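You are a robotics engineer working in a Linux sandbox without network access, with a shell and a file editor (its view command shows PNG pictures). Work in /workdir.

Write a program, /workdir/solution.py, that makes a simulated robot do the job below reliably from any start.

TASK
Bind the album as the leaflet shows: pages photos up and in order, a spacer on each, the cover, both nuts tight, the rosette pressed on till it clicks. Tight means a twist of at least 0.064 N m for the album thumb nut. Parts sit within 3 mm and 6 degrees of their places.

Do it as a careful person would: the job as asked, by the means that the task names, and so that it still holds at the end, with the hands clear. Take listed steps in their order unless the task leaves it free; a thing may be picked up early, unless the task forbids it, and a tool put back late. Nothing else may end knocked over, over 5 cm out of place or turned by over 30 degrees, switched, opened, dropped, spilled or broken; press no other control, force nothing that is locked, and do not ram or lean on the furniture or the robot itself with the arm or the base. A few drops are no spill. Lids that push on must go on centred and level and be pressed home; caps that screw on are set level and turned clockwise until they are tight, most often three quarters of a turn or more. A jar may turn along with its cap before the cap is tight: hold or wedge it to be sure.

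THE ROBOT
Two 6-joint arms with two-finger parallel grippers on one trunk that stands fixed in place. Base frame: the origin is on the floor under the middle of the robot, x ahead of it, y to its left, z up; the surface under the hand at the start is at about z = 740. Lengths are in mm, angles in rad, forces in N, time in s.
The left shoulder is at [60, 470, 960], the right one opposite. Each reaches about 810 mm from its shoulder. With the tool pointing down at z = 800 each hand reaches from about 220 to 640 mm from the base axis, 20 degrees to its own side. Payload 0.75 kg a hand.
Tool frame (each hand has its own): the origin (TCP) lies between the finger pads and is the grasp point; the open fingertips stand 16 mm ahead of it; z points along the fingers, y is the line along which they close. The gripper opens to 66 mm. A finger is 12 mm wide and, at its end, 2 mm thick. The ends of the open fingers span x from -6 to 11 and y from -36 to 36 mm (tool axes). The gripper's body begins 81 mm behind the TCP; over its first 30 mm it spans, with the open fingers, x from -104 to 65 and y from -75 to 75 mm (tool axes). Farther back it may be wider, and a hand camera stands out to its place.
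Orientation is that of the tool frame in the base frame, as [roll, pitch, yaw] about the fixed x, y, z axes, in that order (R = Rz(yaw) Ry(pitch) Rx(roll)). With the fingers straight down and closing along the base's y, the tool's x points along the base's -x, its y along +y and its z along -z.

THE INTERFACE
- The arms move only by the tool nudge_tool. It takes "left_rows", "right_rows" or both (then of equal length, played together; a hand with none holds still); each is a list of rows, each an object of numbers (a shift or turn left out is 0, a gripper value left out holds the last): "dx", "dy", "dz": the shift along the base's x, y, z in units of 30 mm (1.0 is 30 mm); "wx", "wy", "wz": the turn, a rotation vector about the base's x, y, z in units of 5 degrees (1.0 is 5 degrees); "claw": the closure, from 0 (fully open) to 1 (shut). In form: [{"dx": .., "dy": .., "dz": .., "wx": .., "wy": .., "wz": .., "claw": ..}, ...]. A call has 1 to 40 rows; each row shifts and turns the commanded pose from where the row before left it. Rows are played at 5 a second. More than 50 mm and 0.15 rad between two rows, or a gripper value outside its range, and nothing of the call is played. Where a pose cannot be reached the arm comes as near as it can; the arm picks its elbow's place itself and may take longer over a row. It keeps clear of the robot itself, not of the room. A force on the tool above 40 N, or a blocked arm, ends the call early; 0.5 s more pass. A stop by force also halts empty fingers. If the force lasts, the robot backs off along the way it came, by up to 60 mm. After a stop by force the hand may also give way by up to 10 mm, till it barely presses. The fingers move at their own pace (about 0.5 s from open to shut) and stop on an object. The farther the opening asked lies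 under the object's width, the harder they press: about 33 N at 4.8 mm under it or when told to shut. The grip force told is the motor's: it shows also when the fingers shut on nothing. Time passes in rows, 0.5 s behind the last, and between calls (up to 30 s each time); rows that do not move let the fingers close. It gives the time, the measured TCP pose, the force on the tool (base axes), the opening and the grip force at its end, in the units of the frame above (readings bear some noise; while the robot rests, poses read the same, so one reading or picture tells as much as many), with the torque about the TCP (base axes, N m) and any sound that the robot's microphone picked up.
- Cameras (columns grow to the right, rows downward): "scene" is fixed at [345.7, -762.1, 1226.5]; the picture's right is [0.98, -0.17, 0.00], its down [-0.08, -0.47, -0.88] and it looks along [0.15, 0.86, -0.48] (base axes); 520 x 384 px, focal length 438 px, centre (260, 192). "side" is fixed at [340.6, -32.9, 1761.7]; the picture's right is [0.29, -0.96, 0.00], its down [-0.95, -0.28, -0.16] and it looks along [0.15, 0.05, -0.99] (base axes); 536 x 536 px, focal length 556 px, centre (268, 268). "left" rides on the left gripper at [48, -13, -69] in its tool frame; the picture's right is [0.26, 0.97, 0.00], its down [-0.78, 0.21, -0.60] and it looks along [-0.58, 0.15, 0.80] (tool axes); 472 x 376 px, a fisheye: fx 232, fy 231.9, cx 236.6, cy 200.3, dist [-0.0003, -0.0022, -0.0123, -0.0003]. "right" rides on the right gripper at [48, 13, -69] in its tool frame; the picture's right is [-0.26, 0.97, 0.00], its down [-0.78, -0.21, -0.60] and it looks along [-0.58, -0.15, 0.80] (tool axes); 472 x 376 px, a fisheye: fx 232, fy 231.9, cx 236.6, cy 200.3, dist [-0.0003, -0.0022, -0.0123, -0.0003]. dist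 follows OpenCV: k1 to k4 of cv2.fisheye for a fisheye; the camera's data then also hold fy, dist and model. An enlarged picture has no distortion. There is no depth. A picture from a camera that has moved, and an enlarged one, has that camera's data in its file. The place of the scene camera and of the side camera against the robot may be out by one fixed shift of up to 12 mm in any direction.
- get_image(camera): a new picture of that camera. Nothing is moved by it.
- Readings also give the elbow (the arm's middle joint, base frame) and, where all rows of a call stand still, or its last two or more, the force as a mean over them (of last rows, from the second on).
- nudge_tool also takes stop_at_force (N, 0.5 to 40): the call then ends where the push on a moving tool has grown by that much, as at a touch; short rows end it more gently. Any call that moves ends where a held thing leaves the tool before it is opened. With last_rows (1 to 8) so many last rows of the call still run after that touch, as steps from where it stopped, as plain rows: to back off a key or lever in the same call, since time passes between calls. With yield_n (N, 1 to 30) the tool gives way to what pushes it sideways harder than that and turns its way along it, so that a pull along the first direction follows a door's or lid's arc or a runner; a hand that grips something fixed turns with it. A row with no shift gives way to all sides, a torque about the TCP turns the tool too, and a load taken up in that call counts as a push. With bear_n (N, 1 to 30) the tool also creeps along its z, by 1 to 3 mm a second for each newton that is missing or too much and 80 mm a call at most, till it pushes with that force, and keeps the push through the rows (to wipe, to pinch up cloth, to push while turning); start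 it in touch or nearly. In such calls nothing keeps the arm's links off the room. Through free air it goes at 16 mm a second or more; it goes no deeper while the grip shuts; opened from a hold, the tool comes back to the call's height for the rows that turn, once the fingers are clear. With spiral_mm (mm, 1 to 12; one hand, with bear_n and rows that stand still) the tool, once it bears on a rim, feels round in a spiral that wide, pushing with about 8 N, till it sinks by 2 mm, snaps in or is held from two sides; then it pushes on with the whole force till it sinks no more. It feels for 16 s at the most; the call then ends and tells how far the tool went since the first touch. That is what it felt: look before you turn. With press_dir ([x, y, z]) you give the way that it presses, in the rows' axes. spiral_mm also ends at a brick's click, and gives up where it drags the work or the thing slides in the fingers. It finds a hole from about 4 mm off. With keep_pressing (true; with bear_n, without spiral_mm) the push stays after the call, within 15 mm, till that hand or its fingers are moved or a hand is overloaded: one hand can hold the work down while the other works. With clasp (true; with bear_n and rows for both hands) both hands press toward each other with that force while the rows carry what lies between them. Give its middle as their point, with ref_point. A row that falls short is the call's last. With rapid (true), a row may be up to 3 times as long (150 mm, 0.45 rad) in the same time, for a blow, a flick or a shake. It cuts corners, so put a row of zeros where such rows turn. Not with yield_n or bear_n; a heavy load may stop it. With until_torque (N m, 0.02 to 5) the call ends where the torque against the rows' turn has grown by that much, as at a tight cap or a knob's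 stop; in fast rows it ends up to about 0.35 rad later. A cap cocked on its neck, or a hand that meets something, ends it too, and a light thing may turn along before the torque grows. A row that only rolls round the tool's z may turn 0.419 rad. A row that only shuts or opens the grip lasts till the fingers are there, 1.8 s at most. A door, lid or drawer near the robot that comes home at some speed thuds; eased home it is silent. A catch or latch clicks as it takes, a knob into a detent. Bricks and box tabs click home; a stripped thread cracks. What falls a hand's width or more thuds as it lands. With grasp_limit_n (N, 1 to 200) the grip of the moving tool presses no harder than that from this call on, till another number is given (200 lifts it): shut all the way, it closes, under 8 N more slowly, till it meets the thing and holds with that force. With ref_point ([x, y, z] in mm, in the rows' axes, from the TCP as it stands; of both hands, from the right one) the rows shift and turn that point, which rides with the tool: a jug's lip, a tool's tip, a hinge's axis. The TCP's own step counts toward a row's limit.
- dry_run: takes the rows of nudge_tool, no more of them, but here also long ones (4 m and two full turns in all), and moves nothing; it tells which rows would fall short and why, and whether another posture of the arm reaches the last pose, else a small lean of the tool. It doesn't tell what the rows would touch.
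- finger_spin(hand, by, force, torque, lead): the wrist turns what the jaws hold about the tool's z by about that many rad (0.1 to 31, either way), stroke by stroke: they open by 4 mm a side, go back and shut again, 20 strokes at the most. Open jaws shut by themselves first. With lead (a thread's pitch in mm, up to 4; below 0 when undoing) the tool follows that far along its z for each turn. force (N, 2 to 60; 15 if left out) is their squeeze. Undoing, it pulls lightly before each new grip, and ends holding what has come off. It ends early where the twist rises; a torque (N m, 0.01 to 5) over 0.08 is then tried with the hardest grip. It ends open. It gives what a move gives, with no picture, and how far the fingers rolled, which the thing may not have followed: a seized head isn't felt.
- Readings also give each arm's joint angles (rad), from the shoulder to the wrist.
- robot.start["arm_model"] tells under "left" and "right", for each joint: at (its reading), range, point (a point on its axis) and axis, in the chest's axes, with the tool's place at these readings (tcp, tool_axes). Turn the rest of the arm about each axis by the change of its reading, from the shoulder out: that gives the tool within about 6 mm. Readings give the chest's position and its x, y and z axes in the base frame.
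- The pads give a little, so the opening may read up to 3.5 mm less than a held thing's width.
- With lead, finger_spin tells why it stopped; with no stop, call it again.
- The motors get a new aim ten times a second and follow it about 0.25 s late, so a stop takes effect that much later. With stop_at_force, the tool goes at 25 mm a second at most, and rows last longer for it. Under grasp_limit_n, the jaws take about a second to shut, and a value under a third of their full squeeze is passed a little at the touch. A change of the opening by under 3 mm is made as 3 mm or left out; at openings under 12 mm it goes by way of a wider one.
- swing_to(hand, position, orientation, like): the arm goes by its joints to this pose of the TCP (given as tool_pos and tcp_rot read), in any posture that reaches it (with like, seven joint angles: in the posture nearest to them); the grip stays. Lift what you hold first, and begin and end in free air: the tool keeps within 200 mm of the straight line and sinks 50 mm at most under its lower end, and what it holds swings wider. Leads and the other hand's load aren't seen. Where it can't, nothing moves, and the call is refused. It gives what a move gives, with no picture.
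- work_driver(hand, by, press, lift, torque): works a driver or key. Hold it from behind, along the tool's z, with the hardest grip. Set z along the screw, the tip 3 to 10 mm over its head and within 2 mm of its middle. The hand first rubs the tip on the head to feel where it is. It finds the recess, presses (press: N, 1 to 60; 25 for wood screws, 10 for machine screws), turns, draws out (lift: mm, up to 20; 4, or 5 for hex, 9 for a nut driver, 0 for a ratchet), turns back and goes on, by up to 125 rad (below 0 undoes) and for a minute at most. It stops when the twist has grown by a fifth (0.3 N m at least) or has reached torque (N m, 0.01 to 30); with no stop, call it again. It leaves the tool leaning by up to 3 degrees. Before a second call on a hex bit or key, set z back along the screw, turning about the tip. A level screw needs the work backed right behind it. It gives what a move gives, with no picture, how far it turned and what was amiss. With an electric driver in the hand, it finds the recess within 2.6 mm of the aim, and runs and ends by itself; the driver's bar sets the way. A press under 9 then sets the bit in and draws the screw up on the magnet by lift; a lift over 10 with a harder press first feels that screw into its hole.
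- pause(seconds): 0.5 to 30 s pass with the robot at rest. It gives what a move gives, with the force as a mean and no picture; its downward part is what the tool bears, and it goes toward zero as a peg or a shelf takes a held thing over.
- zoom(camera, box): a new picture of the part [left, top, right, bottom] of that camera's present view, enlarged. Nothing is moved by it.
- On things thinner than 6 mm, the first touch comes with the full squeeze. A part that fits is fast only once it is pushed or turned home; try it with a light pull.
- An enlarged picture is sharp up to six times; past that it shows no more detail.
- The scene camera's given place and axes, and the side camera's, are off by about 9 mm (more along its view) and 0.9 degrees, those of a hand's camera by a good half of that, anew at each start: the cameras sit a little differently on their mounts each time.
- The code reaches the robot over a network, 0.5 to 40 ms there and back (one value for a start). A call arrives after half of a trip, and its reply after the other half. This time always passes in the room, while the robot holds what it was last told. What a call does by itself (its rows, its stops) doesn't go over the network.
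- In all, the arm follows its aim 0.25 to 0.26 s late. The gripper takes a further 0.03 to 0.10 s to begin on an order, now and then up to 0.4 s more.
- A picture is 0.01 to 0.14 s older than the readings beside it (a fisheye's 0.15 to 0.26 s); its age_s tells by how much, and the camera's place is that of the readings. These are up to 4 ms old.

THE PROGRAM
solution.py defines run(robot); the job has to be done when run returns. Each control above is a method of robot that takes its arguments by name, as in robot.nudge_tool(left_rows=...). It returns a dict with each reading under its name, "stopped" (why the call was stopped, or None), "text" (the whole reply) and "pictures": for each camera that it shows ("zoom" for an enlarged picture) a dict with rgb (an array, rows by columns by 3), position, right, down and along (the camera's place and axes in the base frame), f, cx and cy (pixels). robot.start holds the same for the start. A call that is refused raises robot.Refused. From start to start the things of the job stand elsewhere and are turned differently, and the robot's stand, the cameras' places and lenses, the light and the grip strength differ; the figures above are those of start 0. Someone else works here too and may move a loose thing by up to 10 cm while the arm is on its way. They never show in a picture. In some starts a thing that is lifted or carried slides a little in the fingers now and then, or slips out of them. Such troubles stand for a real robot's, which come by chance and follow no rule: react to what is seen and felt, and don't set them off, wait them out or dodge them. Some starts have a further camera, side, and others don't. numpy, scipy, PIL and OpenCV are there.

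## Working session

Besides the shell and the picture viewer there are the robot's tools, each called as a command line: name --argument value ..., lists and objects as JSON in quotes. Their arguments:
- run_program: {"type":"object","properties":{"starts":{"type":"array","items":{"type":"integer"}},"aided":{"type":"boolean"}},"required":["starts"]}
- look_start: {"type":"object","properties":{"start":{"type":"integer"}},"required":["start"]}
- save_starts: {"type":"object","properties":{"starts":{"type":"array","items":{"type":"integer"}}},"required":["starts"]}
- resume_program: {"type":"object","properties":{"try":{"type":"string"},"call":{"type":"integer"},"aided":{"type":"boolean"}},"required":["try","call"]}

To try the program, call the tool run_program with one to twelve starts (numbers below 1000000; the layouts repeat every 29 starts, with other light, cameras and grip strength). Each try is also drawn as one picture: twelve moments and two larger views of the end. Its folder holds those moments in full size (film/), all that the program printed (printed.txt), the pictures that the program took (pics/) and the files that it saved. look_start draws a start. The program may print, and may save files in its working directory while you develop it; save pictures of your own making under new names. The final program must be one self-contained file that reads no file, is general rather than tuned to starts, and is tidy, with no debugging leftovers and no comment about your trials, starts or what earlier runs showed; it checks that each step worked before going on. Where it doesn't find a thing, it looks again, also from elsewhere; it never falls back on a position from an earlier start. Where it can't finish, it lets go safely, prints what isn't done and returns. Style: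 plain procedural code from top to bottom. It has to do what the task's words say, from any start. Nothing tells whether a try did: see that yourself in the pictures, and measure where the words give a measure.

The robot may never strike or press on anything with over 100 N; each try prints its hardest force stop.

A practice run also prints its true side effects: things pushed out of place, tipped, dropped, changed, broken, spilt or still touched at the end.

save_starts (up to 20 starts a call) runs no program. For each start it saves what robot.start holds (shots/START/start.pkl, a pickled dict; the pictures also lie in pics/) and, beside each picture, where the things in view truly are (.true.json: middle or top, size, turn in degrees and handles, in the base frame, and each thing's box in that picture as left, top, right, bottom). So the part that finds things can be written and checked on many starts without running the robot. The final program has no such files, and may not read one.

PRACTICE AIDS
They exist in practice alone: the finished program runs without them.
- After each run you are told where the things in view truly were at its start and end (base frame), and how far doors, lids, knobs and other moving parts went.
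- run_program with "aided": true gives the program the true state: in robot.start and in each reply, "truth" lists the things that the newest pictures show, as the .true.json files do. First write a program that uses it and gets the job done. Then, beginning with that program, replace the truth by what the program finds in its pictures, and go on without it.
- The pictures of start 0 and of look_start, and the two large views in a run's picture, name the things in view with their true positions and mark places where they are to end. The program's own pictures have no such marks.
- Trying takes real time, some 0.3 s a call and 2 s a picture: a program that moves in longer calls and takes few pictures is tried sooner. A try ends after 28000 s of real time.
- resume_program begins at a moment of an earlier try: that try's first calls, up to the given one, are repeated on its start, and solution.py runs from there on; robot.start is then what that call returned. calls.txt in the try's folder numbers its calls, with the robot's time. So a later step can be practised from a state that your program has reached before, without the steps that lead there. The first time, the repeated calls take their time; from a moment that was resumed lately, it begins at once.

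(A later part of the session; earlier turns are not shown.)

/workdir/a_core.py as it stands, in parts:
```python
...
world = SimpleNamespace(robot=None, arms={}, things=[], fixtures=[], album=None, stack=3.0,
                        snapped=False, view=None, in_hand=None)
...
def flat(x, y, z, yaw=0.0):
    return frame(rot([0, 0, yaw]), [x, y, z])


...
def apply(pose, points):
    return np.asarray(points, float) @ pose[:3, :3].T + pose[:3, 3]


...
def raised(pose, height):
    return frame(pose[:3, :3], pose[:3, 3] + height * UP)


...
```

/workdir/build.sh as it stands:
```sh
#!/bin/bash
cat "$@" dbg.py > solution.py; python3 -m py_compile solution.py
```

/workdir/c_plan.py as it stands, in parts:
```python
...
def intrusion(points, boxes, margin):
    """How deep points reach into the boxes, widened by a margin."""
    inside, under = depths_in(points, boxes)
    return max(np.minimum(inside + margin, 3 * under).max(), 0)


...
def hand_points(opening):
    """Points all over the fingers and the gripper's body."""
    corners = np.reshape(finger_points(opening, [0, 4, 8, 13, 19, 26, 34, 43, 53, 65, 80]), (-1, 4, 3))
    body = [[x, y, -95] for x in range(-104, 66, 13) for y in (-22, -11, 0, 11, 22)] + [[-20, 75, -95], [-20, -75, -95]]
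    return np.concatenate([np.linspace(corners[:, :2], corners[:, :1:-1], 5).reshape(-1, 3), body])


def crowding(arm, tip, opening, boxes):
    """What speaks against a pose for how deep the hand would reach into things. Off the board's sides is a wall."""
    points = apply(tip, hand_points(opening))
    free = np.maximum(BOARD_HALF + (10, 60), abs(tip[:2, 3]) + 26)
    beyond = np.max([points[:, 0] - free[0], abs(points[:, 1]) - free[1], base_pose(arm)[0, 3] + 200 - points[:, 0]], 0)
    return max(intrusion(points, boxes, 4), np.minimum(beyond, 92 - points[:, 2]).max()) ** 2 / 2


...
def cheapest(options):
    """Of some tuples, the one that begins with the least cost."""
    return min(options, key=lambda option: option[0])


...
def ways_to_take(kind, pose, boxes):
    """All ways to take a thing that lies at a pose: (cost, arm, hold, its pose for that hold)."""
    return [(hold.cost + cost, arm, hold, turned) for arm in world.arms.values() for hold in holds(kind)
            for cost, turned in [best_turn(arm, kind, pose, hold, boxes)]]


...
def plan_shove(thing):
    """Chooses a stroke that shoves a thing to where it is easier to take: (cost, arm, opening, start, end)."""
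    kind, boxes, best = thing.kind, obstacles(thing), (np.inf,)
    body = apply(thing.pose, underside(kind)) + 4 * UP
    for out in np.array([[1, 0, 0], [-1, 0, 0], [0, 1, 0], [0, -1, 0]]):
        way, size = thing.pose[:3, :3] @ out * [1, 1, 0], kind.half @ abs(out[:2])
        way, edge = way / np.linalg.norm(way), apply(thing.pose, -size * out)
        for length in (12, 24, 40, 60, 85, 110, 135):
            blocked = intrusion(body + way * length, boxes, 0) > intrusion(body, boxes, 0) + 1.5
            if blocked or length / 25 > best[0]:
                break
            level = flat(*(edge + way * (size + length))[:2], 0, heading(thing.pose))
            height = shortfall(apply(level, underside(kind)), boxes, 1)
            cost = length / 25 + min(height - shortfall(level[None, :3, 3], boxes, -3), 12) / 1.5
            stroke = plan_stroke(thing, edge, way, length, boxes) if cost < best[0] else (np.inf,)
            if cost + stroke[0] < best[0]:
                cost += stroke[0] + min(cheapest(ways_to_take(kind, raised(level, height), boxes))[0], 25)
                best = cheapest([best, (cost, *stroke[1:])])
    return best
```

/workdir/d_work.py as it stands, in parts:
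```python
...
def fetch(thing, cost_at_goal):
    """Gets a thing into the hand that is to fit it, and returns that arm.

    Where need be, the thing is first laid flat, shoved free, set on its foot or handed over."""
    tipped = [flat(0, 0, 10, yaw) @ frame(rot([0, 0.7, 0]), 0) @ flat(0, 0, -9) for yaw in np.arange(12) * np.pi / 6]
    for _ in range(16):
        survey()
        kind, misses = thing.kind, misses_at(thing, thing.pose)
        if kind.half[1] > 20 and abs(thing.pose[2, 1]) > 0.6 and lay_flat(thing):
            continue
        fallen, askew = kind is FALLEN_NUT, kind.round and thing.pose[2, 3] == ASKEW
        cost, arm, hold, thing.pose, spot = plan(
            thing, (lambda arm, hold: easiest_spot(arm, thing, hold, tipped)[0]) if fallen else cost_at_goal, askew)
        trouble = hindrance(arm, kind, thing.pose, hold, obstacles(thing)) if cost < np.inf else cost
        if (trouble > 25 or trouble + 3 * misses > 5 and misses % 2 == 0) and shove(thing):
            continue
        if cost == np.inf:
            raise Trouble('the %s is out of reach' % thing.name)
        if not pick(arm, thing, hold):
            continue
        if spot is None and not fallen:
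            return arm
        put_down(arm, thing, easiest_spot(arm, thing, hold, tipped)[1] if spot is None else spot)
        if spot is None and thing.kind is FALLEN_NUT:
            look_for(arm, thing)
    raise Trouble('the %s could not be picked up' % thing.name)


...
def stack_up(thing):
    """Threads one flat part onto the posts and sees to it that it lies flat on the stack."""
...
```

```bash
cd /workdir && cat b_see.py; sed -n 290,304p a_core.py; cat dbg.py; cat t68.py; cat e4.py
```

```text
# ---------------------------------------------------------- finding things

COLOURS = {'red': (190, 46, 58), 'cream': (214, 197, 160), 'green': (102, 135, 87), 'pink': (222, 150, 152),
           'blue': (62, 86, 130), 'tan': (200, 162, 110), 'grey': (62, 56, 50)}


def circle(x, y, z, radius, count):
    angles = np.linspace(0, 2 * np.pi, count, endpoint=False)
    out = np.stack([np.cos(angles), np.sin(angles), 0 * angles], -1)
    return [x, y, z] + radius * out, np.cross(UP, out)


def card(half, thick, zones, bumps=(), holes_y=20, turns=1, squeeze=20, depth=5.5):
    """A flat part: x runs along it, y toward its spine, z up from its underside. Bumps are (middle, half sizes, top)."""
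    x, y = half
    lines = segments(*[((-s * (x - 4), -s * y, thick), (s * (x - 4), -s * y, thick), 4) for s in (1, -1)],
                     *[((s * x, -s * (y - 2), thick), (s * x, s * (y - 2), thick), 2) for s in (1, -1)])
    holes = [circle(side * POST_X, holes_y, thick, 2.9, 10) for side in (1, -1) if holes_y is not None]
    return SimpleNamespace(half=np.array(half, float), thick=thick, blocks=[((0, 0), half, thick), *bumps], round=False,
                           zones=zones, edges=[np.concatenate(part) for part in zip(lines, *holes)], slack=1,
                           holes_y=holes_y, turns=turns, squeeze=squeeze, depths=(depth, 0),
                           offsets=(0, -12, -24, -34, 12, 24, 34))


def disc(radius, height, colour, slack, depth, *rims):
    """A round part, with rims as (radius, height)."""
    half = np.array([radius, radius], float)
    return SimpleNamespace(half=half, thick=rims[0][1], blocks=[((0, 0), half, height)], round=True,
                           zones=[(colour, (radius, -radius, radius), None)], slack=slack,
                           edges=[np.concatenate(part) for part in zip(*(circle(0, 0, z, r, 40) for r, z in rims))],
                           holes_y=None, turns=48, squeeze=15, depths=(depth,), offsets=(0, -0.33 * radius, -0.6 * radius))


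def page(colour):
    return card((60, 28), 2, [(colour, (60, -28, 28), (46, -21.5, 7))], [((0, -7.25), (46, 14.25), 5)])


KINDS = {colour + ' page': page(colour) for colour in PAGE_ORDER} | {
    'spacer': card((60, 8), 3, [('tan', (60, -8, 8), None)], holes_y=0, turns=2, squeeze=28, depth=3),
    'front cover': card((61, 29), 3, [('red', (61, 10.5, 29), None), ('grey', (61, -29, 10.5), None)],
                        [((0, STUD_Y), (2.5, 2.5), 8)], squeeze=26),
    'back cover': card((61, 29), 3, [('grey', (61, -29, 29), None)],
                       [((side * POST_X, POST_Y), (2.5, 2.5), POST_TOP) for side in (1, -1)], holes_y=None),
    'nut': disc(9, 11.5, 'brass', 1, -2.5, (8.3, 11.5)),
    'rosette': disc(15, 12, 'red', 1.8, -1.5, (14.7, 6), (5.3, 10.5))}
FALLEN_NUT = SimpleNamespace(half=np.array([6.0, 9.0]), thick=18, blocks=[((0, 0), (6, 9), 18)], round=False,
                             holes_y=None, turns=1, squeeze=15, depths=(-2,), offsets=(0,))


def underside(kind):
    """Points all over the underside of a kind of thing."""
    return np.mgrid[-1:1:41j, -1:1:15j, 0:1].reshape(3, -1).T * np.r_[kind.half, 0]


def lowest_corner(kind, pose):
    points = apply(pose, underside(kind))
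    return points[points[:, 2].argmin()]


def ground_under(place):
    return 0.0 if (abs(place[:2]) < BOARD_HALF).all() else TABLE


def likeness(rgb, colour, on_board):
    """How much each pixel looks like a colour, in light or in shade."""
    if colour == 'brass':
        red, green, blue = np.moveaxis(rgb, -1, 0)
        yellow = np.clip(((2 * green - red - blue) / (green + 40) - 0.08) / 0.08, 0, 1) * (red > 0.97 * green)
        return np.maximum(yellow, on_board & (green > 0.95 * red) & (green > 190))
    ratio = np.log((np.maximum(rgb, 0) + 3) / np.add(COLOURS[colour], 3))
    level = ratio.mean(-1)
    hue = np.linalg.norm(ratio - level[..., None], axis=-1) / (0.33 if colour in ('red', 'blue') else 0.17)
    own = np.exp(-hue ** 4) * (level > (-0.95 if colour == 'cream' else -1.4)) * (level < 0.5)
    if colour == 'tan':
        level = np.nan_to_num(level, nan=-3)
        own *= ~on_board | (level - ndimage.grey_opening(level, 13) > 0.22)
    return own


def stencil(kind, zone, yaw):
    """Weights that add up a colour inside a zone of a part and take off that around it."""
    reach = (np.hypot(*kind.half) + 8) // PIXEL * PIXEL
    u, v = np.mgrid[-reach:reach + 1:PIXEL, -reach:reach + 1:PIXEL]
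    x, y = u * np.cos(yaw) + v * np.sin(yaw), v * np.cos(yaw) - u * np.sin(yaw)

    def outside(half, low, high):
        return np.hypot(x, y) - half if kind.round else np.maximum(abs(x) - half, np.maximum(low - y, y - high))

    distance = outside(*zone[1])
    if zone[2]:
        distance = np.maximum(distance, -outside(*zone[2]))
    inner, outer = np.clip(-distance / PIXEL, 0, 1), np.clip(distance / PIXEL, 0, 1) * (distance < 8)
    return (inner / inner.sum() - 1.4 * outer / outer.sum()).astype(np.float32)


def search(view, kind, plane, reach, any_turn=True):
    """Poses near plane, and level with it, at which a view shows a kind of thing: (score, pose), best first."""
    span = (reach + np.hypot(*kind.half) + 8) // PIXEL * PIXEL
    u, v = np.mgrid[-span:span + 1:PIXEL, -span:span + 1:PIXEL]
    points = np.stack([u, v, 0 * u + kind.thick], -1)
    rgb = sample(cv2.GaussianBlur(view.rgb, (5, 5), 1), view.picture, view.board @ plane, points)
    place, unseen = apply(plane, points), np.isnan(rgb[..., 0])
    on_board = (abs(place[..., :2]) < BOARD_HALF + 3).all(-1) & (place[..., 2] < 16)
    maps = [np.where(unseen, 0.3, likeness(rgb, zone[0], on_board)).astype(np.float32) for zone in kind.zones]
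    yaws = [0] if kind.round else np.radians(np.arange(0, 360 / kind.turns, 6) if any_turn else np.arange(-8, 9, 4))
    scores = np.array([np.mean([cv2.filter2D(own, -1, stencil(kind, zone, yaw))
                                for own, zone in zip(maps, kind.zones)], 0) for yaw in yaws])
    best, found = scores.max(0) * (np.hypot(u, v) <= reach), []
    while best.max() > 0.3 and len(found) < 8:
        at = np.unravel_index(best.argmax(), best.shape)
        pose = flat(u[at], v[at], 0, yaws[scores[(slice(None), *at)].argmax()])
        found.append((best[at], plane @ pose))
        best[(abs(apply(inv(pose), points)[..., :2]) < 1.6 * kind.half + 4).all(-1)] = 0
    return found


def contrast(view, kind):
    """The image that edges are looked for in. For flat parts hue counts most, as prints and shadows change little of it."""
    image = np.log(np.maximum(view.rgb, 0) + 25)
    return image if kind.round else 4 * image - 3 * image.mean(2, keepdims=True)


def edge_strength(view, image, kind, poses):
    """The mean contrast across a thing's edges, for each of some poses."""
    points, along = kind.edges
    spots = np.array([points + np.cross(along, UP) * side + along * step for side in (-1, 1) for step in (-0.7, 0.7)])
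    values = sample(image, view.picture, view.board, np.array([apply(pose, spots) for pose in poses]))
    strength = np.minimum(np.linalg.norm(values[:, 2:].mean(1) - values[:, :2].mean(1), axis=-1), 0.6)
    return np.nansum(strength, 1) / (np.isfinite(strength).sum(1) + 1)


def fit_edges(view, image, kind, pose, lift, tilt):
    """Fits a thing's edges, its height free by about lift mm and its tilt by tilt rad.

    Returns the pose and the share of the edges in view that lie where they should; glare may hide part of a rim."""
    points, along = kind.edges
    across, guess = np.cross(along, UP), np.zeros(7)
    spread = np.diag(np.r_[4, 4, lift, np.broadcast_to(tilt, 2), 1e-4 if kind.round else 0.06, 0.2] ** 2)

    def pose_of(p):
        return view.board @ pose @ frame(rot(p[3:6]) * np.r_[1 + p[6] / kind.half, 1], p[:3])

    for reach in (4, 2.5, 1.5, 1.2):
        offsets = np.arange(-reach, reach + 0.01, 0.2)
        values = profiles(image, view.picture, pose_of(guess), points, along, across, offsets, 0.8)
        seen = np.isfinite(values).all((1, 2))
        slope = np.linalg.norm(ndimage.gaussian_filter1d(values, 1.5, axis=1, order=1, mode='nearest'), axis=-1)
        offset, height = peaks(slope * np.exp(-0.3 * (offsets / reach) ** 2), offsets)
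        ok = seen & (height > (0.015 if kind.round else 0.02))
        if ok.sum() < 10:
            return pose, 0
        guess, _, miss = fit_lines(view.picture, pose_of, np.zeros(7), spread, guess, points[ok], along[ok],
                                   (points + across * offset[:, None])[ok], 0.5)
    shown = max(ok.sum(), 0.6 * seen.sum()) if kind.round else seen.sum()
    return pose @ frame(rot(guess[3:6]), guess[:3]), (abs(miss) < kind.slack).sum() / shown


def refine(view, kind, guesses, lift, tilt, slide=12):
    """Fits of a thing's edges from some guesses, best first: (pose, quality). A flat part may be off lengthwise by slide mm."""
    image, fits = contrast(view, kind), []
    for guess in guesses:
        if not kind.round:
            slid = [guess @ flat(x, 0, 0) for x in range(-slide, slide + 1)]
            guess = slid[edge_strength(view, image, kind, slid).argmax()]
        fits.append(fit_edges(view, image, kind, guess, lift, tilt))
    return sorted(fits, key=lambda fit: -edge_strength(view, image, kind, [fit[0]])[0] * fit[1])


def colour_share(view, kind, pose, colour, extent, but=None):
    """How much of what shows of a zone of a flat part has a colour."""
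    half, low, high = extent
    points = np.moveaxis(np.mgrid[2 - half:half - 1:2, low + 2:high - 1:1, kind.thick:kind.thick + 1][..., 0], 0, -1)
    rgb = sample(cv2.GaussianBlur(view.rgb, (5, 5), 1), view.picture, view.board @ pose, points)
    x, y = points[..., 0], points[..., 1]
    shown = np.isfinite(rgb[..., 0]) & ((abs(x) > but[0] + 3) | (y < but[1] - 3) | (y > but[2] + 3) if but else True)
    return ((likeness(rgb, colour, np.False_) > 0.3) & shown).sum() / (shown.sum() + 1)


def is_sound(view, kind, pose, quality):
    """Whether a fit can be trusted: above ground, edges where they should be, the right colours, a page's photos up."""
    if kind.round:
        return quality > 0.8
    corner = lowest_corner(kind, pose)
    return (quality > 0.8 and corner[2] > ground_under(corner) - 8
            and all(colour_share(view, kind, pose, *zone) > 0.72 for zone in kind.zones)
            and all(colour_share(view, kind, pose, colour, photos) < 0.6 for colour, _, photos in kind.zones if photos))


def find_brass(view, place):
    """The middle of the tip of a post or of the stud, looked for near a place: (place, score)."""
    plane = flat(*place)
    camera = inv(view.board @ plane)[:3, 3]
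    points = np.moveaxis(np.mgrid[-12:12.1:0.2, -12:12.1:0.2, 0:1][..., 0], 0, -1)
    red, green, blue = np.moveaxis(sample(view.rgb, view.picture, view.board @ plane, points), -1, 0) + 8
    glare = ndimage.binary_dilation((green > 205) & (green > 0.96 * red) & (green > 1.05 * blue), iterations=4)
    brass = np.maximum(np.clip((green / blue - 1.45) / 0.35, 0, 1), glare)
    patch = points[25:-25, 25:-25, :2]
    distances = [np.linalg.norm(patch - camera[:2] * depth / (camera[2] + depth), axis=-1) - radius
                 for depth, radius in [(0, 1.8)] + [(depth, 2.4) for depth in range(2, 20)]]
    inner, outer = np.min(distances[:4], 0) < 0, (np.min(distances[:4], 0) < 1.5) & (np.min(distances, 0) > 0)
    weights = (inner / inner.sum() - outer / outer.sum()).astype(np.float32)
    scores = cv2.matchTemplate(np.nan_to_num(brass, nan=0.2).astype(np.float32), weights, cv2.TM_CCORR)
    at = np.unravel_index(scores.argmax(), scores.shape)
    return apply(plane, np.r_[(np.array(at) - 25) * 0.2, 0]), scores[at]


def find_fallen_nut(view, place):
    """The pose of a nut that lies on its side near a place, x toward its narrow foot; None if there is none."""
    plane, points = flat(*place), np.moveaxis(np.mgrid[-24:24.1:0.25, -24:24.1:0.25, 9:10][..., 0], 0, -1)
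    rgb = sample(view.rgb, view.picture, view.board @ plane, points)
    brass = (likeness(rgb, 'brass', np.bool_(place[2] >= 0)) > 0.5) | (rgb[..., 1] + 8 > 1.9 * (rgb[..., 2] + 8))
    solid = ndimage.binary_fill_holes(ndimage.binary_closing(brass, iterations=3)).astype(np.uint8)
    labels, count = ndimage.label(cv2.morphologyEx(solid, cv2.MORPH_OPEN, cv2.getStructuringElement(2, (25, 25))))
    if not count:
        return None
    spots = points[labels == np.bincount(labels[labels > 0]).argmax()][:, :2]
    spreads, axes = np.linalg.eigh(np.cov(spots.T))
    foot = axes[:, 0] * np.sign(stats.skew(spots @ axes[:, 0]))
    print('  fallen?', len(spots) / 16, np.sqrt(spreads).round(1), stats.skew(spots @ foot).round(2), foot.round(2), spots.mean(0).round(1))
    if 150 < len(spots) / 16 < 245 and spreads[0] < 0.66 * spreads[1] and stats.skew(spots @ foot) > 0.035:
        return plane @ flat(*spots.mean(0), 0, np.arctan2(foot[1], foot[0]))
    return None
    return bias + onward[0] - arm.q


def crossing(arm, start, end, heights):
    """Postures that lead by the joints from one to another, with the fingertips at these heights."""
    path = np.linspace(start, end, len(heights))
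    for q, height in zip(path, heights):
        for _ in range(2):
            z = tip_pose(arm, q)[2, 3]
            q[1] += 0.01 * (height - z) / (tip_pose(arm, q + [0, 0.01, 0, 0, 0, 0])[2, 3] - z)
    return list(path)


def travel(arm, goal, height=SAFE, opening=None):
    """Rises to a safe height, crosses over and comes down on a pose. A load is carried low, in case it falls."""


DROPS, NEAR = globals().get('DROPS', {}), globals().get('NEAR', 0.8)
import sys, pickle, time, traceback, copy, os
np.set_printoptions(suppress=True, linewidth=200, precision=2)
K = np.array([1, 1, 1, 1000, 1000, 1000])
REC, VIEWS, STATES, T0 = [], [], {}, time.time()


class Proxy:
    def __init__(s, robot):
        s.r = robot; s.start = robot.start; s.Refused = robot.Refused; s.n = 0

    def __getattr__(s, k):
        f = getattr(s.r, k)
        def g(**kw):
            r = f(**kw); s.n += 1
            REC.append((k, kw, r))
            t = r.get('text', '')
            extra = [l for l in t.split('\n') if l and not l.startswith(('left_', 'right_', 'chest', 'clock', 'left joints', 'right joints', 'truth'))]
            extra = [l for l in extra if not l.startswith('stops so far')]
            if extra and k not in ('get_image', 'zoom'):
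                print('   [call %d %s] %s' % (s.n, k, ' | '.join(extra)[:300]))
            return r
        return g


def checkpoint(tag):
    d = {k: v for k, v in vars(world).items() if k not in ('robot', 'view')}
    STATES[world.robot.n] = pickle.dumps(d)
    print('CHECKPOINT', tag, 'call', world.robot.n, 'real', round(time.time() - T0))


def _wrap(name):
    f = globals()[name]
    def g(*a, **kw):
        r = f(*a, **kw); checkpoint(name + ' ' + getattr(a[0], 'name', '') if a else name); return r
    globals()[name] = g


for _n in ('prepare', 'stack_up', 'screw_on', 'press_on'):
    if _n in globals(): _wrap(_n)
_locate, _refine = locate, refine
def locate(arm, picture):
    v = _locate(arm, picture); v.n = world.robot.n; v.arm = arm.name; v.fits = []; VIEWS.append(v); return v
def refine(view, kind, pose, *a, **kw):
    r = _refine(view, kind, pose, *a, **kw)
    if hasattr(view, 'fits'): view.fits.append((([n for n in KINDS if KINDS[n] is kind] + ['fallen'])[0], pose, a, r[:3]))
    return r


_follow, RNG, DROPPED = follow, np.random.default_rng(), {}
def follow(arm, postures, free=True, **kw):
    f1, f2 = sys._getframe(1).f_code.co_name, sys._getframe(2).f_code.co_name
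    if DROPS and arm.held is not None and len(postures) > 10 and f1 == 'travel' and f2 != 'lay_flat' and DROPPED.get(id(world.in_hand), 0) < 1 and RNG.random() < DROPS.get(world.in_hand.name.split()[-1], 0) * (1 if f2 != 'put_down' else 0.2):
        DROPPED[id(world.in_hand)] = 1
        end = tip_pose(arm, postures[-1])[:2, 3]
        far = np.array([np.linalg.norm(tip_pose(arm, q)[:2, 3] - end) for q in postures])
        at = RNG.uniform(-10, 75) if RNG.random() < NEAR else RNG.uniform(0, far[0])
        cut = max(int(np.argmax(far <= max(at, 0.5))), 4)
        last = postures[cut]
        if far[cut] < at < far[cut - 1]: last = last + (postures[cut - 1] - last) * (at - far[cut]) / (far[cut - 1] - far[cut])
        _follow(arm, postures[:cut] + [last], free=False)
        print('  INJECTED DROP', world.in_hand.name, 'stack', world.stack, (inv(world.album) @ tip_pose(arm) @ arm.held)[:3, 3].round())
        grip(arm, min(arm.opening + 12, 66)); note(world.robot.pause(seconds=0.5)); r = grip(arm, 0, 20); arm.sure = False
        return r
    return _follow(arm, postures, free=free, **kw)


def truth_of(name):
    T = next((r['truth'] for _, _, r in REC[::-1] if r.get('truth')), [])
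    c = -base_pose(world.arms['left'])[:3, 3]
    for t in T:
        if 'board' in t['name']: c = np.array(t['centre'])
    T = [t for t in T if all(w in t['name'] for w in name.split())]
    if name == 'spacer': T = [t for t in T if t['tilt'] > 1 or abs(t['centre'][1] - c[1]) < 140 and np.linalg.norm((np.array(t['centre']) - c)[:2] - (-55, 20)) > 2.5]
    return ' '.join('T %s y%d t%d |' % ((np.array(t['centre']) - c).round().astype(int), t['yaw'] + 90, t['tilt']) for t in T)


_run = run
def run(robot):
    t0 = time.time()
    p = Proxy(robot)
    try:
        if 'RESUME' in globals():
            vars(world).update(pickle.loads(pickle.load(open('/workdir/runs/%s/states.pkl' % RESUME[0], 'rb'))[RESUME[3] if len(RESUME) > 3 else RESUME[1]]))
            world.robot = p; p.n = RESUME[1]
            for t in world.things: t.kind = KINDS[t.name]
            if len(RESUME) > 3:
                note(robot.start)
                for a in world.arms.values(): a.sure = False; a.aim = a.q - hang(a, a.q)[0]
            globals()[RESUME[2]]()
        else:
            _run(p)
    except Exception:
        print(traceback.format_exc()[-900:])
    print('calls', p.n, 'real', round(time.time() - t0), time.strftime('%H:%M', time.gmtime(t0)), time.strftime('%H:%M'), '\n' + '.' * 1500)
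    for v in VIEWS: v.rgb = v.rgb.astype(np.float16)
    pickle.dump(dict(start=robot.start, rec=REC, views=VIEWS), open('rec.pkl', 'wb'))
    pickle.dump(STATES, open('states.pkl', 'wb'))


def nut_truth(r):
    t = [t for t in r.get('truth', []) if ('nut' in t['name'] or 'rosette' in t['name']) and t['centre'][2] > 770]
    c = [t for t in r.get('truth', []) if 'back cover' in t['name']]
    return ' '.join('%s %d %d |' % (np.array(t['centre'], int), t['yaw'], t['tilt']) for t in t + c)
from tplan import *
def roll(a): return frame(rot([np.radians(a),0,0]),0)
for s in map(int,sys.argv[1:]):
  for n,cases in ((1,[('lean +y',lambda:flat(0,38,22)@roll(-52)),('lean -y',lambda:flat(0,2,24)@roll(48)),('half +y',lambda:flat(0,60,4)@roll(-8)),('on album',lambda:flat(5,-14,8))]),
                  (7,[('lean -y',lambda:flat(0,-4,29)@roll(25)),('side -y',lambda:flat(0,-50,10)@roll(20)),('side +y',lambda:flat(0,50,10)@roll(-22)),('adjacent',lambda:flat(0,-66,0)),('on album',lambda:flat(5,-12,18,0.1))]),
                  (8,[('on photos',lambda:flat(0,5,23)),('beside',lambda:flat(0,38,8)),('beside2',lambda:flat(0,48,0)),('across',lambda:flat(-40,0,23,0.5))]),
                  (12,[('beside',lambda:flat(0,39,0)),('on cover',lambda:flat(-40,7,31)),('corner',lambda:flat(-32,-39,0))])):
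    B=setup(s)
    for t in world.things[1:n]: bind(t)
    t=world.things[n]
    for name,f in cases:
        t.pose=world.album@f(); t0=time.time()
        print(s,t.name,'stack',world.stack,name)
        if t.kind.half[1]>20 and abs(t.pose[2,1])>0.6:
            c,arm,g,spot=plan_pinch(t); print('   pinch',round(c,1),arm.name,(t.pose@g)[:3,2],spot[:3,3],round(time.time()-t0,1)); continue
        goal=seat_cost(t) if n<12 else lambda arm,hold: 200/max(len(stroke_yaws(arm, post_place(1), hold.lean)),.01)
        c,arm,hold,pose,spot=plan(t,goal,False)
        if c==np.inf or hindrance(arm,t.kind,pose,hold,obstacles(t))>2:
            c,*r=plan_shove(t)
            print('   shove',round(c,1),*((r[0].name,r[1],(inv(world.album)@r[2])[:3,3],(inv(world.album)@r[3])[:3,3],np.degrees(heading(r[2])).round(),np.degrees(np.arccos(-r[2][2,2])).round()) if r else ()),round(time.time()-t0,1))


def tr(name):
    r = world.robot.get_image(camera='scene')
    return [(t['name'][-9:], t['centre'], t['yaw'], t['tilt'], t['foot_top_z']) for t in r['truth'] if any(n in t['name'] for n in name) and abs(t['centre'][1] - B[1]) < 118 and t['centre'][0] < 590]


def drag_test(thing, at, way, sink, names, bear=None):
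    arm, pose = easiest(at, (25, 31, 36))
    pose = raised(pose, at[2] - lowest_finger(pose))
    call_up(arm)
    travel(arm, raised(pose, 14), opening=0)
    glide(arm, raised(pose, -sink), 3, free=False)
    print(' touch', arm.name, (gap(pose, tip_pose(arm)) * K).round(1), tr(names))
    end = flat(*way, 0) @ raised(pose, -sink)
    if bear:
        aims = aims_for(arm, spaced(arm, line(arm, arm.q, end), 4))[0]
        r = play(arm, aims, [None] * len(aims), bear_n=bear, press_dir=[0, 0, -1]); arm.sure = False; arm.aim = arm.q - hang(arm, arm.q)[0]
    else:
        r = follow(arm, spaced(arm, line(arm, joints_for(arm, raised(pose, -sink)), end), 4), free=False)
    print(' dragged', way, sink, bear, (gap(pose, tip_pose(arm)) * K).round(1), r[arm.name + '_force'], tr(names))
    glide(arm, raised(tip_pose(arm), 30), 8, free=False)
    return arm


def assemble():
    global B
    B = -base_pose(world.arms['left'])[:2, 3]
    page, spacer = world.things[1], world.things[2]
    for thing, y, names in ((page, 80, ['page', 'back']), (spacer, -80, ['spacer', 'back'])):
        seat = layer_pose(thing.kind, 7)
        arm, hold = fetch(thing, lambda arm, hold: best_turn(arm, thing.kind, seat, hold, None)[0])
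        put_down(arm, thing, flat(-55, y, 0))
        for way, sink, bear in (((0, -12), 2, None), ((0, 12), 5, None), ((15, 0), 4, None), ((-15, 0), 1, 3)):
            drag_test(thing, apply(thing.pose, [0, 0, thing.kind.thick]), way, sink, names, bear)
            look_for(arm, thing)
            survey()
    arm, hold = fetch(page, lambda arm, hold: best_turn(arm, page.kind, seat, hold, None)[0])
    travel(arm, world.album @ flat(0, 36, 50) @ inv(arm.held))
    look_for(arm, page)
    print('LEANING', tr(['page', 'back']))
    survey()
    for _ in range(2):
        drag_test(page, apply(page.pose, [0, 18, 2]), (0, 25), 4, ['page', 'back'])
        look_for(arm, page)
        survey()
```

```bash
cd /workdir && cat tplan.py && sed -n 452,462p <(cat a_core.py c_plan.py | head -0; cat a_core.py) >/dev/null; grep -n "def grip" -A8 a_core.py; ./build.sh a_core.py b_see.py c_plan.py d_work.py && timeout 500 python3 t68.py 0; nproc
```

```text
from lib import *
import json,glob
exec(open('/workdir/d_work.py').read())
def truth_of(n): return ''
def setup(s):
    T={}
    for f in glob.glob(f'shots/{s}/pics/*.true.json'):
        for t in json.load(open(f))['things']: T[(t['name'],tuple(t['centre']))]=t
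    st=pickle.load(open(f'shots/{s}/start.pkl','rb'))
    B=np.array([k[1] for k in T if 'back' in k[0]][0][:2])+[55,0]
    for n in('left','right'):
        a=world.arms[n]=make_arm(st,n);a.calib[:2]=-B
    world.things=[];world.album=flat(-55,0,0);world.stack=3
    world.fixtures=[(world.album @ flat(a * x, b * y, 0), half, 8) for a in (1, -1) for b in (1, -1) for x, y, half in ((56, 34, (14.5, 4.5)), (66, 26, (4.5, 12.5)))]
    def add(n,x,y,z): 
        t=SimpleNamespace(name=n,kind=KINDS[n],pose=flat(x,y,z),bound=False,misses=[]);world.things.append(t)
        if n=='spacer': world.fixtures+=[(t.pose@flat(e*52,0,0),(2,24),7) for e in(1,-1)]
        elif z==7: world.fixtures+=[(t.pose@flat(e*30,0,0),(2,20),7) for e in(1,-1)]
    add('back cover',-55,0,0)
    for i,(c,p) in enumerate(zip(PAGE_ORDER,((75,245),(-80,155),(-80,335),(75,155),(-80,245)))): add(c+' page',*p,7);add('spacer',-80,-150-48*i,7)
    add('front cover',75,-155,7)
    for w in('nut','rosette'):
        for n,c in T:
            if w in n:
                x,y=c[0]-B[0],c[1]-B[1]; e=(abs(np.r_[x,y])-BOARD_HALF).max()
                add(w,x,y,ASKEW if -1<e<KINDS[w].half[0]+1 else ground_under(np.r_[x,y]))
    return B
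def bind(t):
    t.bound=True;t.pose=layer_pose(t.kind,world.stack);world.stack+=t.kind.thick
def seat_cost(t):
    goal=layer_pose(t.kind,world.stack+4)
    return lambda arm,hold: best_turn(arm,t.kind,goal,hold)[0]
if __name__=='__main__':
  for s in map(int,sys.argv[2:]):
    print('START',s,setup(s));t0=time.time()
    for t in world.things[1:12]:
        if 's' in sys.argv[1] and (t.name!='spacer' or world.stack in(5,25)):
            c,arm,hold,pose,spot=plan(t,seat_cost(t),False)
            if spot is not None: t.pose=spot;plan(t,seat_cost(t),False)
        bind(t)
    for t,side in zip(world.things[12:],(1,-1,0)) if 'n' in sys.argv[1] else ():
        if side:
            def cost(arm,hold):
                c=len(stroke_yaws(arm, post_place(side), hold.lean)); return 200/c if c>6 else np.inf
        else: cost=lambda arm,hold: best_turn(arm,t.kind,world.album@flat(0,STUD_Y,31),hold)[0]
        print('   at',t.pose[:3,3],end='')
        c,arm,hold,pose,spot=plan(t,cost,t.pose[2,3]==ASKEW)
        if spot is not None: t.pose=spot;print('      ',end='');c,arm,hold,pose,spot=plan(t,cost,False)
        if side: print('      count',len(stroke_yaws(arm, post_place(side), hold.lean)))
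        t.bound=True;t.pose=flat(*post_place(side)[:2],31)
    print(time.time()-t0)
324:def grip(arm, opening, limit=200):
325-    claw = float(np.clip(1 - opening / 66, 0, 1))
326-    return note(world.robot.nudge_tool(**{arm.name + '_rows': [{'claw': claw}, {}]}, grasp_limit_n=limit))
327-
328-
329-def feel_friction(arm):
330-    """Feels each joint's dead band by coming to one posture from both sides."""
331-    middle = arm.q
332-    for way in (1, -1, 1, -1):
0 red page stack 3 lean +y
   pinch 1.7 right [ 0.42  0.56 -0.71] [-222.8    28.69   19.06] 0.5
0 red page stack 3 lean -y
   pinch 1.7 left [ 0.   -0.67 -0.74] [-222.8     4.69   19.06] 0.5
0 red page stack 3 half +y
  plan red page 1.9 left [31, 0, 0, 5.5] 0.0 None hind 1.8
0 red page stack 3 on album
  plan red page 0.1 left [31, 0, 0, 5.5] 0.0 None hind 0.1
0 pink page stack 18 lean -y
  plan pink page 2.9 left [39, -24, 0, 5.5] 0.0 None hind 0.1
0 pink page stack 18 side -y
  plan pink page 21.4 right [31, 0, 0, 5.5] 0.0 (array([-95., -98.,   0.]), np.float64(-26.0)) hind 15.1
   shove 1.8 left 0 [  0.   -14.23  20.37] [  0.   -43.23  20.37] -30.0 25.0 2.1
0 pink page stack 18 side +y
  plan pink page 49.0 left [18, 0, 0, 5.5] 0.0 None hind 48.1
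   shove 2.2 left 0 [ 0.   10.52 19.15] [ 0.   39.52 19.15] -30.0 10.0 1.6
0 pink page stack 18 adjacent
  plan pink page 18.8 left [31, -24, 0, 5.5] 0.0 None hind 16.2
   shove 11.9 right 28.0 [-69.44 -66.     2.37] [-52.44 -66.     2.37] 0.0 25.0 4.0
0 pink page stack 18 on album
  plan pink page 0.0 left [31, 0, 0, 5.5] 6.0 None hind 0.0
0 spacer stack 20 on photos
  plan spacer 1.5 left [31, 0, 0, 0] 0.0 None hind 0.0
0 spacer stack 20 beside
  plan spacer 729.0 left [31, 0, 0, 3] 0.0 None hind 729.0
   shove 3.9 left 0 [  0.   -90.16   6.05] [  0.   -61.16   6.05] -45.0 42.0 4.5
0 spacer stack 20 beside2
  plan spacer 13.1 left [0, -12, 0, 3] 0.0 None hind 6.8
   shove 5.6 left 0 [76.15 48.    2.37] [11.15 48.    2.37] -15.0 25.0 3.8
0 spacer stack 20 across
  plan spacer 1.3 left [31, -24, 0, 3] 29.0 None hind 0.0
0 nut stack 31 beside
  plan nut 10.8 left [31, 0, 0, -2.5] -90.0 None hind 0.0
0 nut stack 31 on cover
  plan nut 9.8 left [39, 0, 0, -2.5] 30.0 None hind 0.0
0 nut stack 31 corner
  plan nut 22.8 right [39, 0, 0, -2.5] 98.0 (array([-125.,  -74.,    0.]), np.float64(0.0)) hind 5.3
   shove 2.2 left 0 [-32.    90.16  12.41] [-32.    73.16  12.41] 45.0 42.0 4.9
2
```

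```bash
cd /workdir && python3 - <<'E'
import re
s=open('c_plan.py').read()
s=s.replace("""        points = apply(tip, hand_points(opening))
        start = flat(*-way * (((points[points[:, 2] < top + 6] - edge) @ way).max(initial=0) + 5)) @ tip
""","""        points = apply(tip, hand_points(opening))
        low = points[(points[:, 2] < top + 6) & (np.linalg.norm(points - edge, axis=1) < 70)]
        start = flat(*-way * (((low - edge) @ way).max(initial=0) + 5)) @ tip
""")
s=s.replace("""            blocked = intrusion(body + way * length, boxes, 0) > intrusion(body, boxes, 0) + 1.5
""","""            blocked = max(intrusion(body + way * run, boxes, 0) for run in range(4, length + 1, 4)) > intrusion(body, boxes, 0) + 1.5
""")
s=s.replace("min(cheapest(ways_to_take(kind, raised(level, height), boxes))[0], 25)","min(cheapest(ways_to_take(kind, raised(level, height), boxes))[0], 30 - min(length, 60) / 8)")
open('c_plan.py','w').write(s)
s=open('d_work.py').read()
s=s.replace("trouble + 3 * misses > 5 and","trouble + 4 * misses > 7 and")
open('d_work.py','w').write(s)
E
./build.sh a_core.py b_see.py c_plan.py d_work.py && (timeout 500 python3 t68.py 0 > /tmp/a.txt & timeout 500 python3 t68.py 5 > /tmp/b.txt; wait; cat /tmp/a.txt /tmp/b.txt); cat lib.py | head -20
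```

```text
0 red page stack 3 lean +y
   pinch 1.7 right [ 0.42  0.56 -0.71] [-222.8    28.69   19.06] 0.5
0 red page stack 3 lean -y
   pinch 1.7 left [ 0.   -0.67 -0.74] [-222.8     4.69   19.06] 0.5
0 red page stack 3 half +y
  plan red page 1.9 left [31, 0, 0, 5.5] 0.0 None hind 1.8
0 red page stack 3 on album
  plan red page 0.1 left [31, 0, 0, 5.5] 0.0 None hind 0.1
0 pink page stack 18 lean -y
  plan pink page 2.9 left [39, -24, 0, 5.5] 0.0 None hind 0.1
0 pink page stack 18 side -y
  plan pink page 21.4 right [31, 0, 0, 5.5] 0.0 (array([-95., -98.,   0.]), np.float64(-26.0)) hind 15.1
   shove 1.8 left 0 [  0.   -14.23  20.37] [  0.   -43.23  20.37] -30.0 25.0 2.3
0 pink page stack 18 side +y
  plan pink page 49.0 left [18, 0, 0, 5.5] 0.0 None hind 48.1
   shove 2.2 left 0 [ 0.   10.52 19.15] [ 0.   39.52 19.15] -30.0 10.0 1.9
0 pink page stack 18 adjacent
  plan pink page 18.8 left [31, -24, 0, 5.5] 0.0 None hind 16.2
   shove 11.7 right 0 [ 81.88 -66.     3.58] [ 64.88 -66.     3.58] 30.0 42.0 4.5
0 pink page stack 18 on album
  plan pink page 0.0 left [31, 0, 0, 5.5] 6.0 None hind 0.0
0 spacer stack 20 on photos
  plan spacer 1.5 left [31, 0, 0, 0] 0.0 None hind 0.0
0 spacer stack 20 beside
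  plan spacer 729.0 left [31, 0, 0, 3] 0.0 None hind 729.0
   shove 10.3 left 0 [93.58 38.   11.18] [28.58 38.   11.18] -15.0 36.0 5.2
0 spacer stack 20 beside2
  plan spacer 13.1 left [0, -12, 0, 3] 0.0 None hind 6.8
   shove 5.6 left 0 [76.15 48.    2.37] [11.15 48.    2.37] -15.0 25.0 4.2
0 spacer stack 20 across
  plan spacer 1.3 left [31, -24, 0, 3] 29.0 None hind 0.0
0 nut stack 31 beside
  plan nut 10.8 left [31, 0, 0, -2.5] -90.0 None hind 0.0
0 nut stack 31 on cover
  plan nut 9.8 left [39, 0, 0, -2.5] 30.0 None hind 0.0
0 nut stack 31 corner
  plan nut 22.8 right [39, 0, 0, -2.5] 98.0 (array([-125.,  -74.,    0.]), np.float64(0.0)) hind 5.3
   shove 2.4 right 0 [-50.18 -39.    11.18] [-33.18 -39.    11.18] 30.0 36.0 4.8
5 red page stack 3 lean +y
   pinch 1.0 right [ 0.42  0.56 -0.71] [-125.     94.76   25.06] 0.5
5 red page stack 3 lean -y
   pinch 3.1 left [ 0.17 -0.66 -0.73] [-222.8    -6.69   19.06] 0.5
5 red page stack 3 half +y
  plan red page 12.4 left [31, 0, 0, 5.5] 0.0 (array([-125.,   84.,    0.]), np.float64(0.0)) hind 1.8
5 red page stack 3 on album
  plan red page 18.4 right [44, -12, 0, 0] 0.0 None hind 8.2
   shove 9.1 left 0 [ 5.   22.9  11.29] [ 5.   -6.1  11.29] -60.0 42.0 4.3
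5 pink page stack 18 lean -y
  plan pink page 3.5 right [39, -24, 0, 5.5] 0.0 None hind 0.1
5 pink page stack 18 side -y
  plan pink page 18.5 right [39, -24, 0, 5.5] 0.0 None hind 15.1
   shove 9.0 right 28.0 [-69.44 -50.    10.37] [-52.44 -50.    10.37] 0.0 25.0 1.8
5 pink page stack 18 side +y
  plan pink page 52.5 left [39, -12, 0, 5.5] 0.0 None hind 48.1
   shove 2.7 left 0 [ 0.    5.65 21.18] [ 0.   34.65 21.18] -30.0 36.0 1.7
5 pink page stack 18 adjacent
  plan pink page 21.5 right [31, -24, 0, 5.5] 0.0 None hind 16.2
   shove 11.6 right 28.0 [-69.44 -66.     2.37] [-52.44 -66.     2.37] 0.0 25.0 3.1
5 pink page stack 18 on album
  plan pink page 7.5 right [42, 0, 0, 5.5] 6.0 None hind 0.0
5 spacer stack 20 on photos
  plan spacer 4.8 left [36, -12, 0, 0] 0.0 None hind 0.0
5 spacer stack 20 beside
  plan spacer 730.8 left [39, 0, 0, 3] 0.0 None hind 729.0
   shove 32.2 left 0 [-69.22  38.    11.18] [-4.22 38.   11.18] -15.0 36.0 3.8
5 spacer stack 20 beside2
  plan spacer 20.3 left [31, -24, 0, 3] 0.0 None hind 18.6
   shove 20.4 left 0 [-69.62  48.     2.37] [-52.62  48.     2.37] -30.0 25.0 4.4
5 spacer stack 20 across
  plan spacer 6.9 right [39, -34, 0, 3] 29.0 None hind 0.0
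5 nut stack 31 beside
  plan nut 23.8 left [42, 0, 0, -2.5] -83.0 None hind 1.7
5 nut stack 31 on cover
  plan nut 21.4 left [42, 0, 0, -2.5] -38.0 None hind 0.3
5 nut stack 31 corner
  plan nut 34.6 right [39, 0, 0, -2.5] 98.0 (array([-125.,  -72.,    0.]), np.float64(0.0)) hind 5.3
   shove 2.9 right 0 [-50.18 -39.    11.18] [-33.18 -39.    11.18] 30.0 36.0 4.6
import pickle,time,sys
exec(open('/workdir/a_core.py').read()+open('/workdir/b_see.py').read()+open('/workdir/c_plan.py').read())
from mont import mont
np.set_printoptions(suppress=True,linewidth=200,precision=2)
K=np.array([1,1,1,1000,1000,1000])
def rect(v,pose,hx,hy,res=.25):
    xs=np.arange(hx,-hx-1e-6,-res);ys=np.arange(hy,-hy-1e-6,-res)
    P=np.stack(np.broadcast_arrays(xs[:,None],ys[None,:],0.),-1)
    return np.nan_to_num(sample(v.rgb,v.picture,v.board@pose,P)).clip(0,255).astype(np.uint8)
def draw(v,kind,pose,res=.25,m=12):
    z=kind.edges[0][0,2];hx,hy=kind.half+m
    I=rect(v,pose@flat(0,0,z),hx,hy,res)
    cam=inv(v.board@pose)[:3,3]
    for p in kind.edges[0]:
        p=cam+(p-cam)*(z-cam[2])/(p[2]-cam[2]);I[int(round((hx-p[0])/res)),int(round((hy-p[1])/res))]=(0,255,255)
    return I
def old(run):
    X=pickle.load(open(f'runs/{run}/rec.pkl','rb'))['extra'];g={}
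    for e in X:
        v=e[2]
```

```bash
cd /workdir && cat > e5.py <<'E'


DROPS = {'page': 0.45, 'spacer': 0.45, 'cover': 0.8}


def assemble():
    for thing in world.things[1:12]:
        stack_up(thing)
E
./build.sh a_core.py b_see.py c_plan.py d_work.py e5.py
```

```text
(no output)
```

run_program --starts '[0,1,2,4,5,6,8,13,16]' --aided true

```text
start 0: the program ran to its end; ended at 1068 s after 487 calls; force stops 0; side effects: none; picture: runs/036_start0/film.png
truly, at the start (base frame, mm): red album page middle [635.0, 295.0, 755.0], turned -90.0 degrees; spacer strip middle [480.0, -100.0, 754.0], turned -90.0 degrees; cream album page middle [480.0, 205.0, 755.0], turned -90.0 degrees; spacer strip middle [480.0, -148.0, 754.0], turned -90.0 degrees; green album page middle [480.0, 385.0, 755.0], turned -90.0 degrees; spacer strip middle [480.0, -196.0, 754.0], turned -90.0 degrees; pink album page middle [635.0, 205.0, 755.0], turned -90.0 degrees; spacer strip middle [480.0, -244.0, 754.0], turned -90.0 degrees; blue album page middle [480.0, 295.0, 755.0], turned -90.0 degrees; spacer strip middle [480.0, -292.0, 754.0], turned -90.0 degrees; album front cover middle [635.0, -105.0, 757.0], turned -90.0 degrees; album thumb nut middle [374.0, -260.0, 746.0], turned 38.0 degrees; album thumb nut middle [501.0, -356.0, 746.0], turned 167.0 degrees; red rosette middle [633.0, -242.0, 752.0], turned 150.0 degrees; album back cover middle [505.0, 50.0, 765.0], turned -90.0 degrees; brown project board middle [560.0, 50.0, 746.0], turned -90.0 degrees
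truly, at the end (base frame, mm): red album page middle [504.0, 50.0, 751.0], turned -90.0 degrees; spacer strip middle [504.0, 70.0, 752.0], turned -90.0 degrees; cream album page middle [504.0, 50.0, 756.0], turned -90.0 degrees; spacer strip middle [504.0, 70.0, 757.0], turned -90.0 degrees; green album page middle [505.0, 49.0, 761.0], turned -90.0 degrees; spacer strip middle [505.0, 69.0, 762.0], turned -90.0 degrees; pink album page middle [504.0, 49.0, 766.0], turned -90.0 degrees; spacer strip middle [504.0, 69.0, 767.0], turned 90.0 degrees; blue album page middle [504.0, 49.0, 771.0], turned -90.0 degrees; spacer strip middle [504.0, 69.0, 772.0], turned -90.0 degrees; album front cover middle [504.0, 50.0, 779.0], turned -89.0 degrees; album thumb nut middle [374.0, -260.0, 746.0], turned 38.0 degrees; album thumb nut middle [501.0, -356.0, 746.0], turned 167.0 degrees; red rosette middle [633.0, -242.0, 752.0], turned 150.0 degrees; album back cover middle [504.0, 49.0, 765.0], turned -90.0 degrees; brown project board middle [560.0, 50.0, 746.0], turned -90.0 degrees
1  0.5 -0.8 -5.9  6.1] 14.8
  in [-0.8  0.5 -5.7  3.3 -6.1  3.2]
  hold 0.93 [  2.5   0.2   0.2  -3.   61.6 -16.1] 14.8
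  down [26.9  2.2] [  2.    0.   24.5  -7.8  60.3 -12.4]
  release [  2.    0.   -0.5  -7.8  60.3 -12.4]
  posts 0.83 0.66 [[40.4, 20.0], [-39.8, 19.8]]
  seated 0.97 [-0.3  0.8] [ 0.2 -0.7 -0.4  0.3  3.  -2.9]
CHECKPOINT stack_up spacer call 459 real 1417
  plan front cover 6.6 right [39, -34, 0, 5.5] -0.0 None hind 0.0
  sight front cover 0.95 [ 0.8 -0.3 -0.2 -1.4  7.4  2.8]
  pick front cover [ 0.1  0.9  0.6 -2.4  3.3  3. ] [-0.   0.1  0.3 -1.1  3.3 -5.2] 57.0
  INJECTED DROP front cover stack 28.0 [-1. -1. 59.]
  LOOK FOR front cover [-89.  -0.  60.]
  found front cover True 0.99 [-55.3  -0.   29.3] [-55.3  -0.   28. ] [0. 0.] T [-56   0  33] y1 t1 |
  posts 0.87 0.76 [[39.8, 20.0], [-40.2, 20.0]]
  seated 0.95 [2.3 1. ] [ 0.2  0.7  2.   4.8 -5.3  7.2]
CHECKPOINT stack_up front cover call 483 real 1496
Not done: nut, nut, rosette
calls 487 real 1503 13:06 13:31 
............................................................................................................................................................................................................................................................................................................................................................................................................................................................................................................................................................................................................................................................................................................................................................................................................................................................................................................................................................................................................................................................................................................................................................................................................................................................................................................................................................................................................................................................................................................................................................

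start 1: the program ran to its end; ended at 1993 s after 916 calls; force stops 0; side effects: none; picture: runs/036_start1/film.png
truly, at the start (base frame, mm): red album page middle [635.0, 295.0, 755.0], turned -90.0 degrees; spacer strip middle [480.0, -100.0, 754.0], turned -90.0 degrees; cream album page middle [480.0, 205.0, 755.0], turned -90.0 degrees; spacer strip middle [480.0, -148.0, 754.0], turned -90.0 degrees; green album page middle [480.0, 385.0, 755.0], turned -90.0 degrees; spacer strip middle [480.0, -196.0, 754.0], turned -90.0 degrees; pink album page middle [635.0, 205.0, 755.0], turned -90.0 degrees; spacer strip middle [480.0, -244.0, 754.0], turned -90.0 degrees; blue album page middle [480.0, 295.0, 755.0], turned -90.0 degrees; spacer strip middle [480.0, -292.0, 754.0], turned -90.0 degrees; album front cover middle [635.0, -105.0, 757.0], turned -90.0 degrees; album thumb nut middle [445.0, -41.0, 752.0], turned -41.0 degrees; album thumb nut middle [428.0, -348.0, 746.0], turned -21.0 degrees; red rosette middle [690.0, -222.0, 752.0], turned -56.0 degrees; album back cover middle [505.0, 50.0, 765.0], turned -90.0 degrees; brown project board middle [560.0, 50.0, 746.0], turned -90.0 degrees
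truly, at the end (base frame, mm): red album page middle [510.0, 54.0, 751.0], turned -90.0 degrees; spacer strip middle [510.0, 74.0, 752.0], turned 90.0 degrees; cream album page middle [510.0, 54.0, 756.0], turned -90.0 degrees; spacer strip middle [510.0, 74.0, 757.0], turned -90.0 degrees; green album page middle [510.0, 54.0, 761.0], turned -90.0 degrees; spacer strip middle [511.0, 74.0, 762.0], turned 90.0 degrees; pink album page middle [511.0, 54.0, 766.0], turned -90.0 degrees; spacer strip middle [511.0, 74.0, 767.0], turned -90.0 degrees; blue album page middle [511.0, 53.0, 771.0], turned -90.0 degrees; spacer strip middle [511.0, 73.0, 772.0], turned -90.0 degrees; album front cover middle [662.0, -31.0, 750.0], turned -100.0 degrees; album thumb nut middle [449.0, -38.0, 752.0], turned -42.0 degrees; album thumb nut middle [428.0, -348.0, 746.0], turned -21.0 degrees; red rosette middle [693.0, -221.0, 752.0], turned -56.0 degrees; album back cover middle [510.0, 53.0, 765.0], turned -90.0 degrees; brown project board middle [565.0, 53.0, 746.0], turned -90.0 degrees
-10.   1.] T [ 90 -83   4] y-11 t0 |
  plan front cover inf right [0, 0, 0, 5.5] -10.0 None hind 0.0
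  SHOVE 30.3 right 0 [ 22.  -69.    3.6] [ 38.7 -72.    3.6] 30.0
  sight front cover 1.0 [-0.1  0.1 -0.2 -1.9 -3.5  0.6]
  at start [  0.3   0.3   0.2   9.4 -13.3   4.5]
  at end [-2.8  2.7  1.3 -4.  -1.2  5.7]
  LOOK FOR front cover [ 32. -70.  68.]
  found front cover False 1.0 [ 93.8 -82.3   0.8] [ 93.8 -82.3   0. ] [-10.   0.] T [ 93 -84   4] y-10 t0 |
  plan front cover inf right [0, 0, 0, 5.5] -10.0 None hind 0.0
  SHOVE 30.5 right 0 [ 25.1 -70.4   3.6] [ 41.8 -73.3   3.6] 30.0
  sight front cover 1.0 [ 0.2  0.  -0.1 -5.4  2.5  0.7]
  at start [-0.   0.5  0.8  7.7 -8.3  4.7]
  at end [-3.7  3.6  0.9 -2.3  1.9 10.6]
  LOOK FOR front cover [ 35. -71.  67.]
  found front cover False 1.0 [ 97.3 -83.    1. ] [ 97.3 -83.    0. ] [-9.  1.] T [ 97 -84   4] y-10 t0 |
Stopped: the front cover could not be picked up
Not done: front cover, nut, nut, rosette
calls 916 real 2938 13:06 13:55 
............................................................................................................................................................................................................................................................................................................................................................................................................................................................................................................................................................................................................................................................................................................................................................................................................................................................................................................................................................................................................................................................................................................................................................................................................................................................................................................................................................................................................................................................................................................................................................

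start 2: the program ran to its end; ended at 1730 s after 782 calls; force stops 0; side effects: none; picture: runs/036_start2/film.png
truly, at the start (base frame, mm): red album page middle [635.0, 245.0, 755.0], turned -90.0 degrees; spacer strip middle [480.0, -150.0, 754.0], turned -90.0 degrees; cream album page middle [480.0, 155.0, 755.0], turned -90.0 degrees; spacer strip middle [480.0, -198.0, 754.0], turned -90.0 degrees; green album page middle [480.0, 335.0, 755.0], turned -90.0 degrees; spacer strip middle [480.0, -246.0, 754.0], turned -90.0 degrees; pink album page middle [635.0, 155.0, 755.0], turned -90.0 degrees; spacer strip middle [480.0, -294.0, 754.0], turned -90.0 degrees; blue album page middle [480.0, 245.0, 755.0], turned -90.0 degrees; spacer strip middle [480.0, -342.0, 754.0], turned -90.0 degrees; album front cover middle [635.0, -155.0, 757.0], turned -90.0 degrees; album thumb nut middle [468.0, -64.0, 752.0], turned 36.0 degrees; album thumb nut middle [604.0, -360.0, 752.0], turned 33.0 degrees; red rosette middle [687.0, -302.0, 752.0], turned 116.0 degrees; album back cover middle [505.0, 0.0, 765.0], turned -90.0 degrees; brown project board middle [560.0, 0.0, 746.0], turned -90.0 degrees
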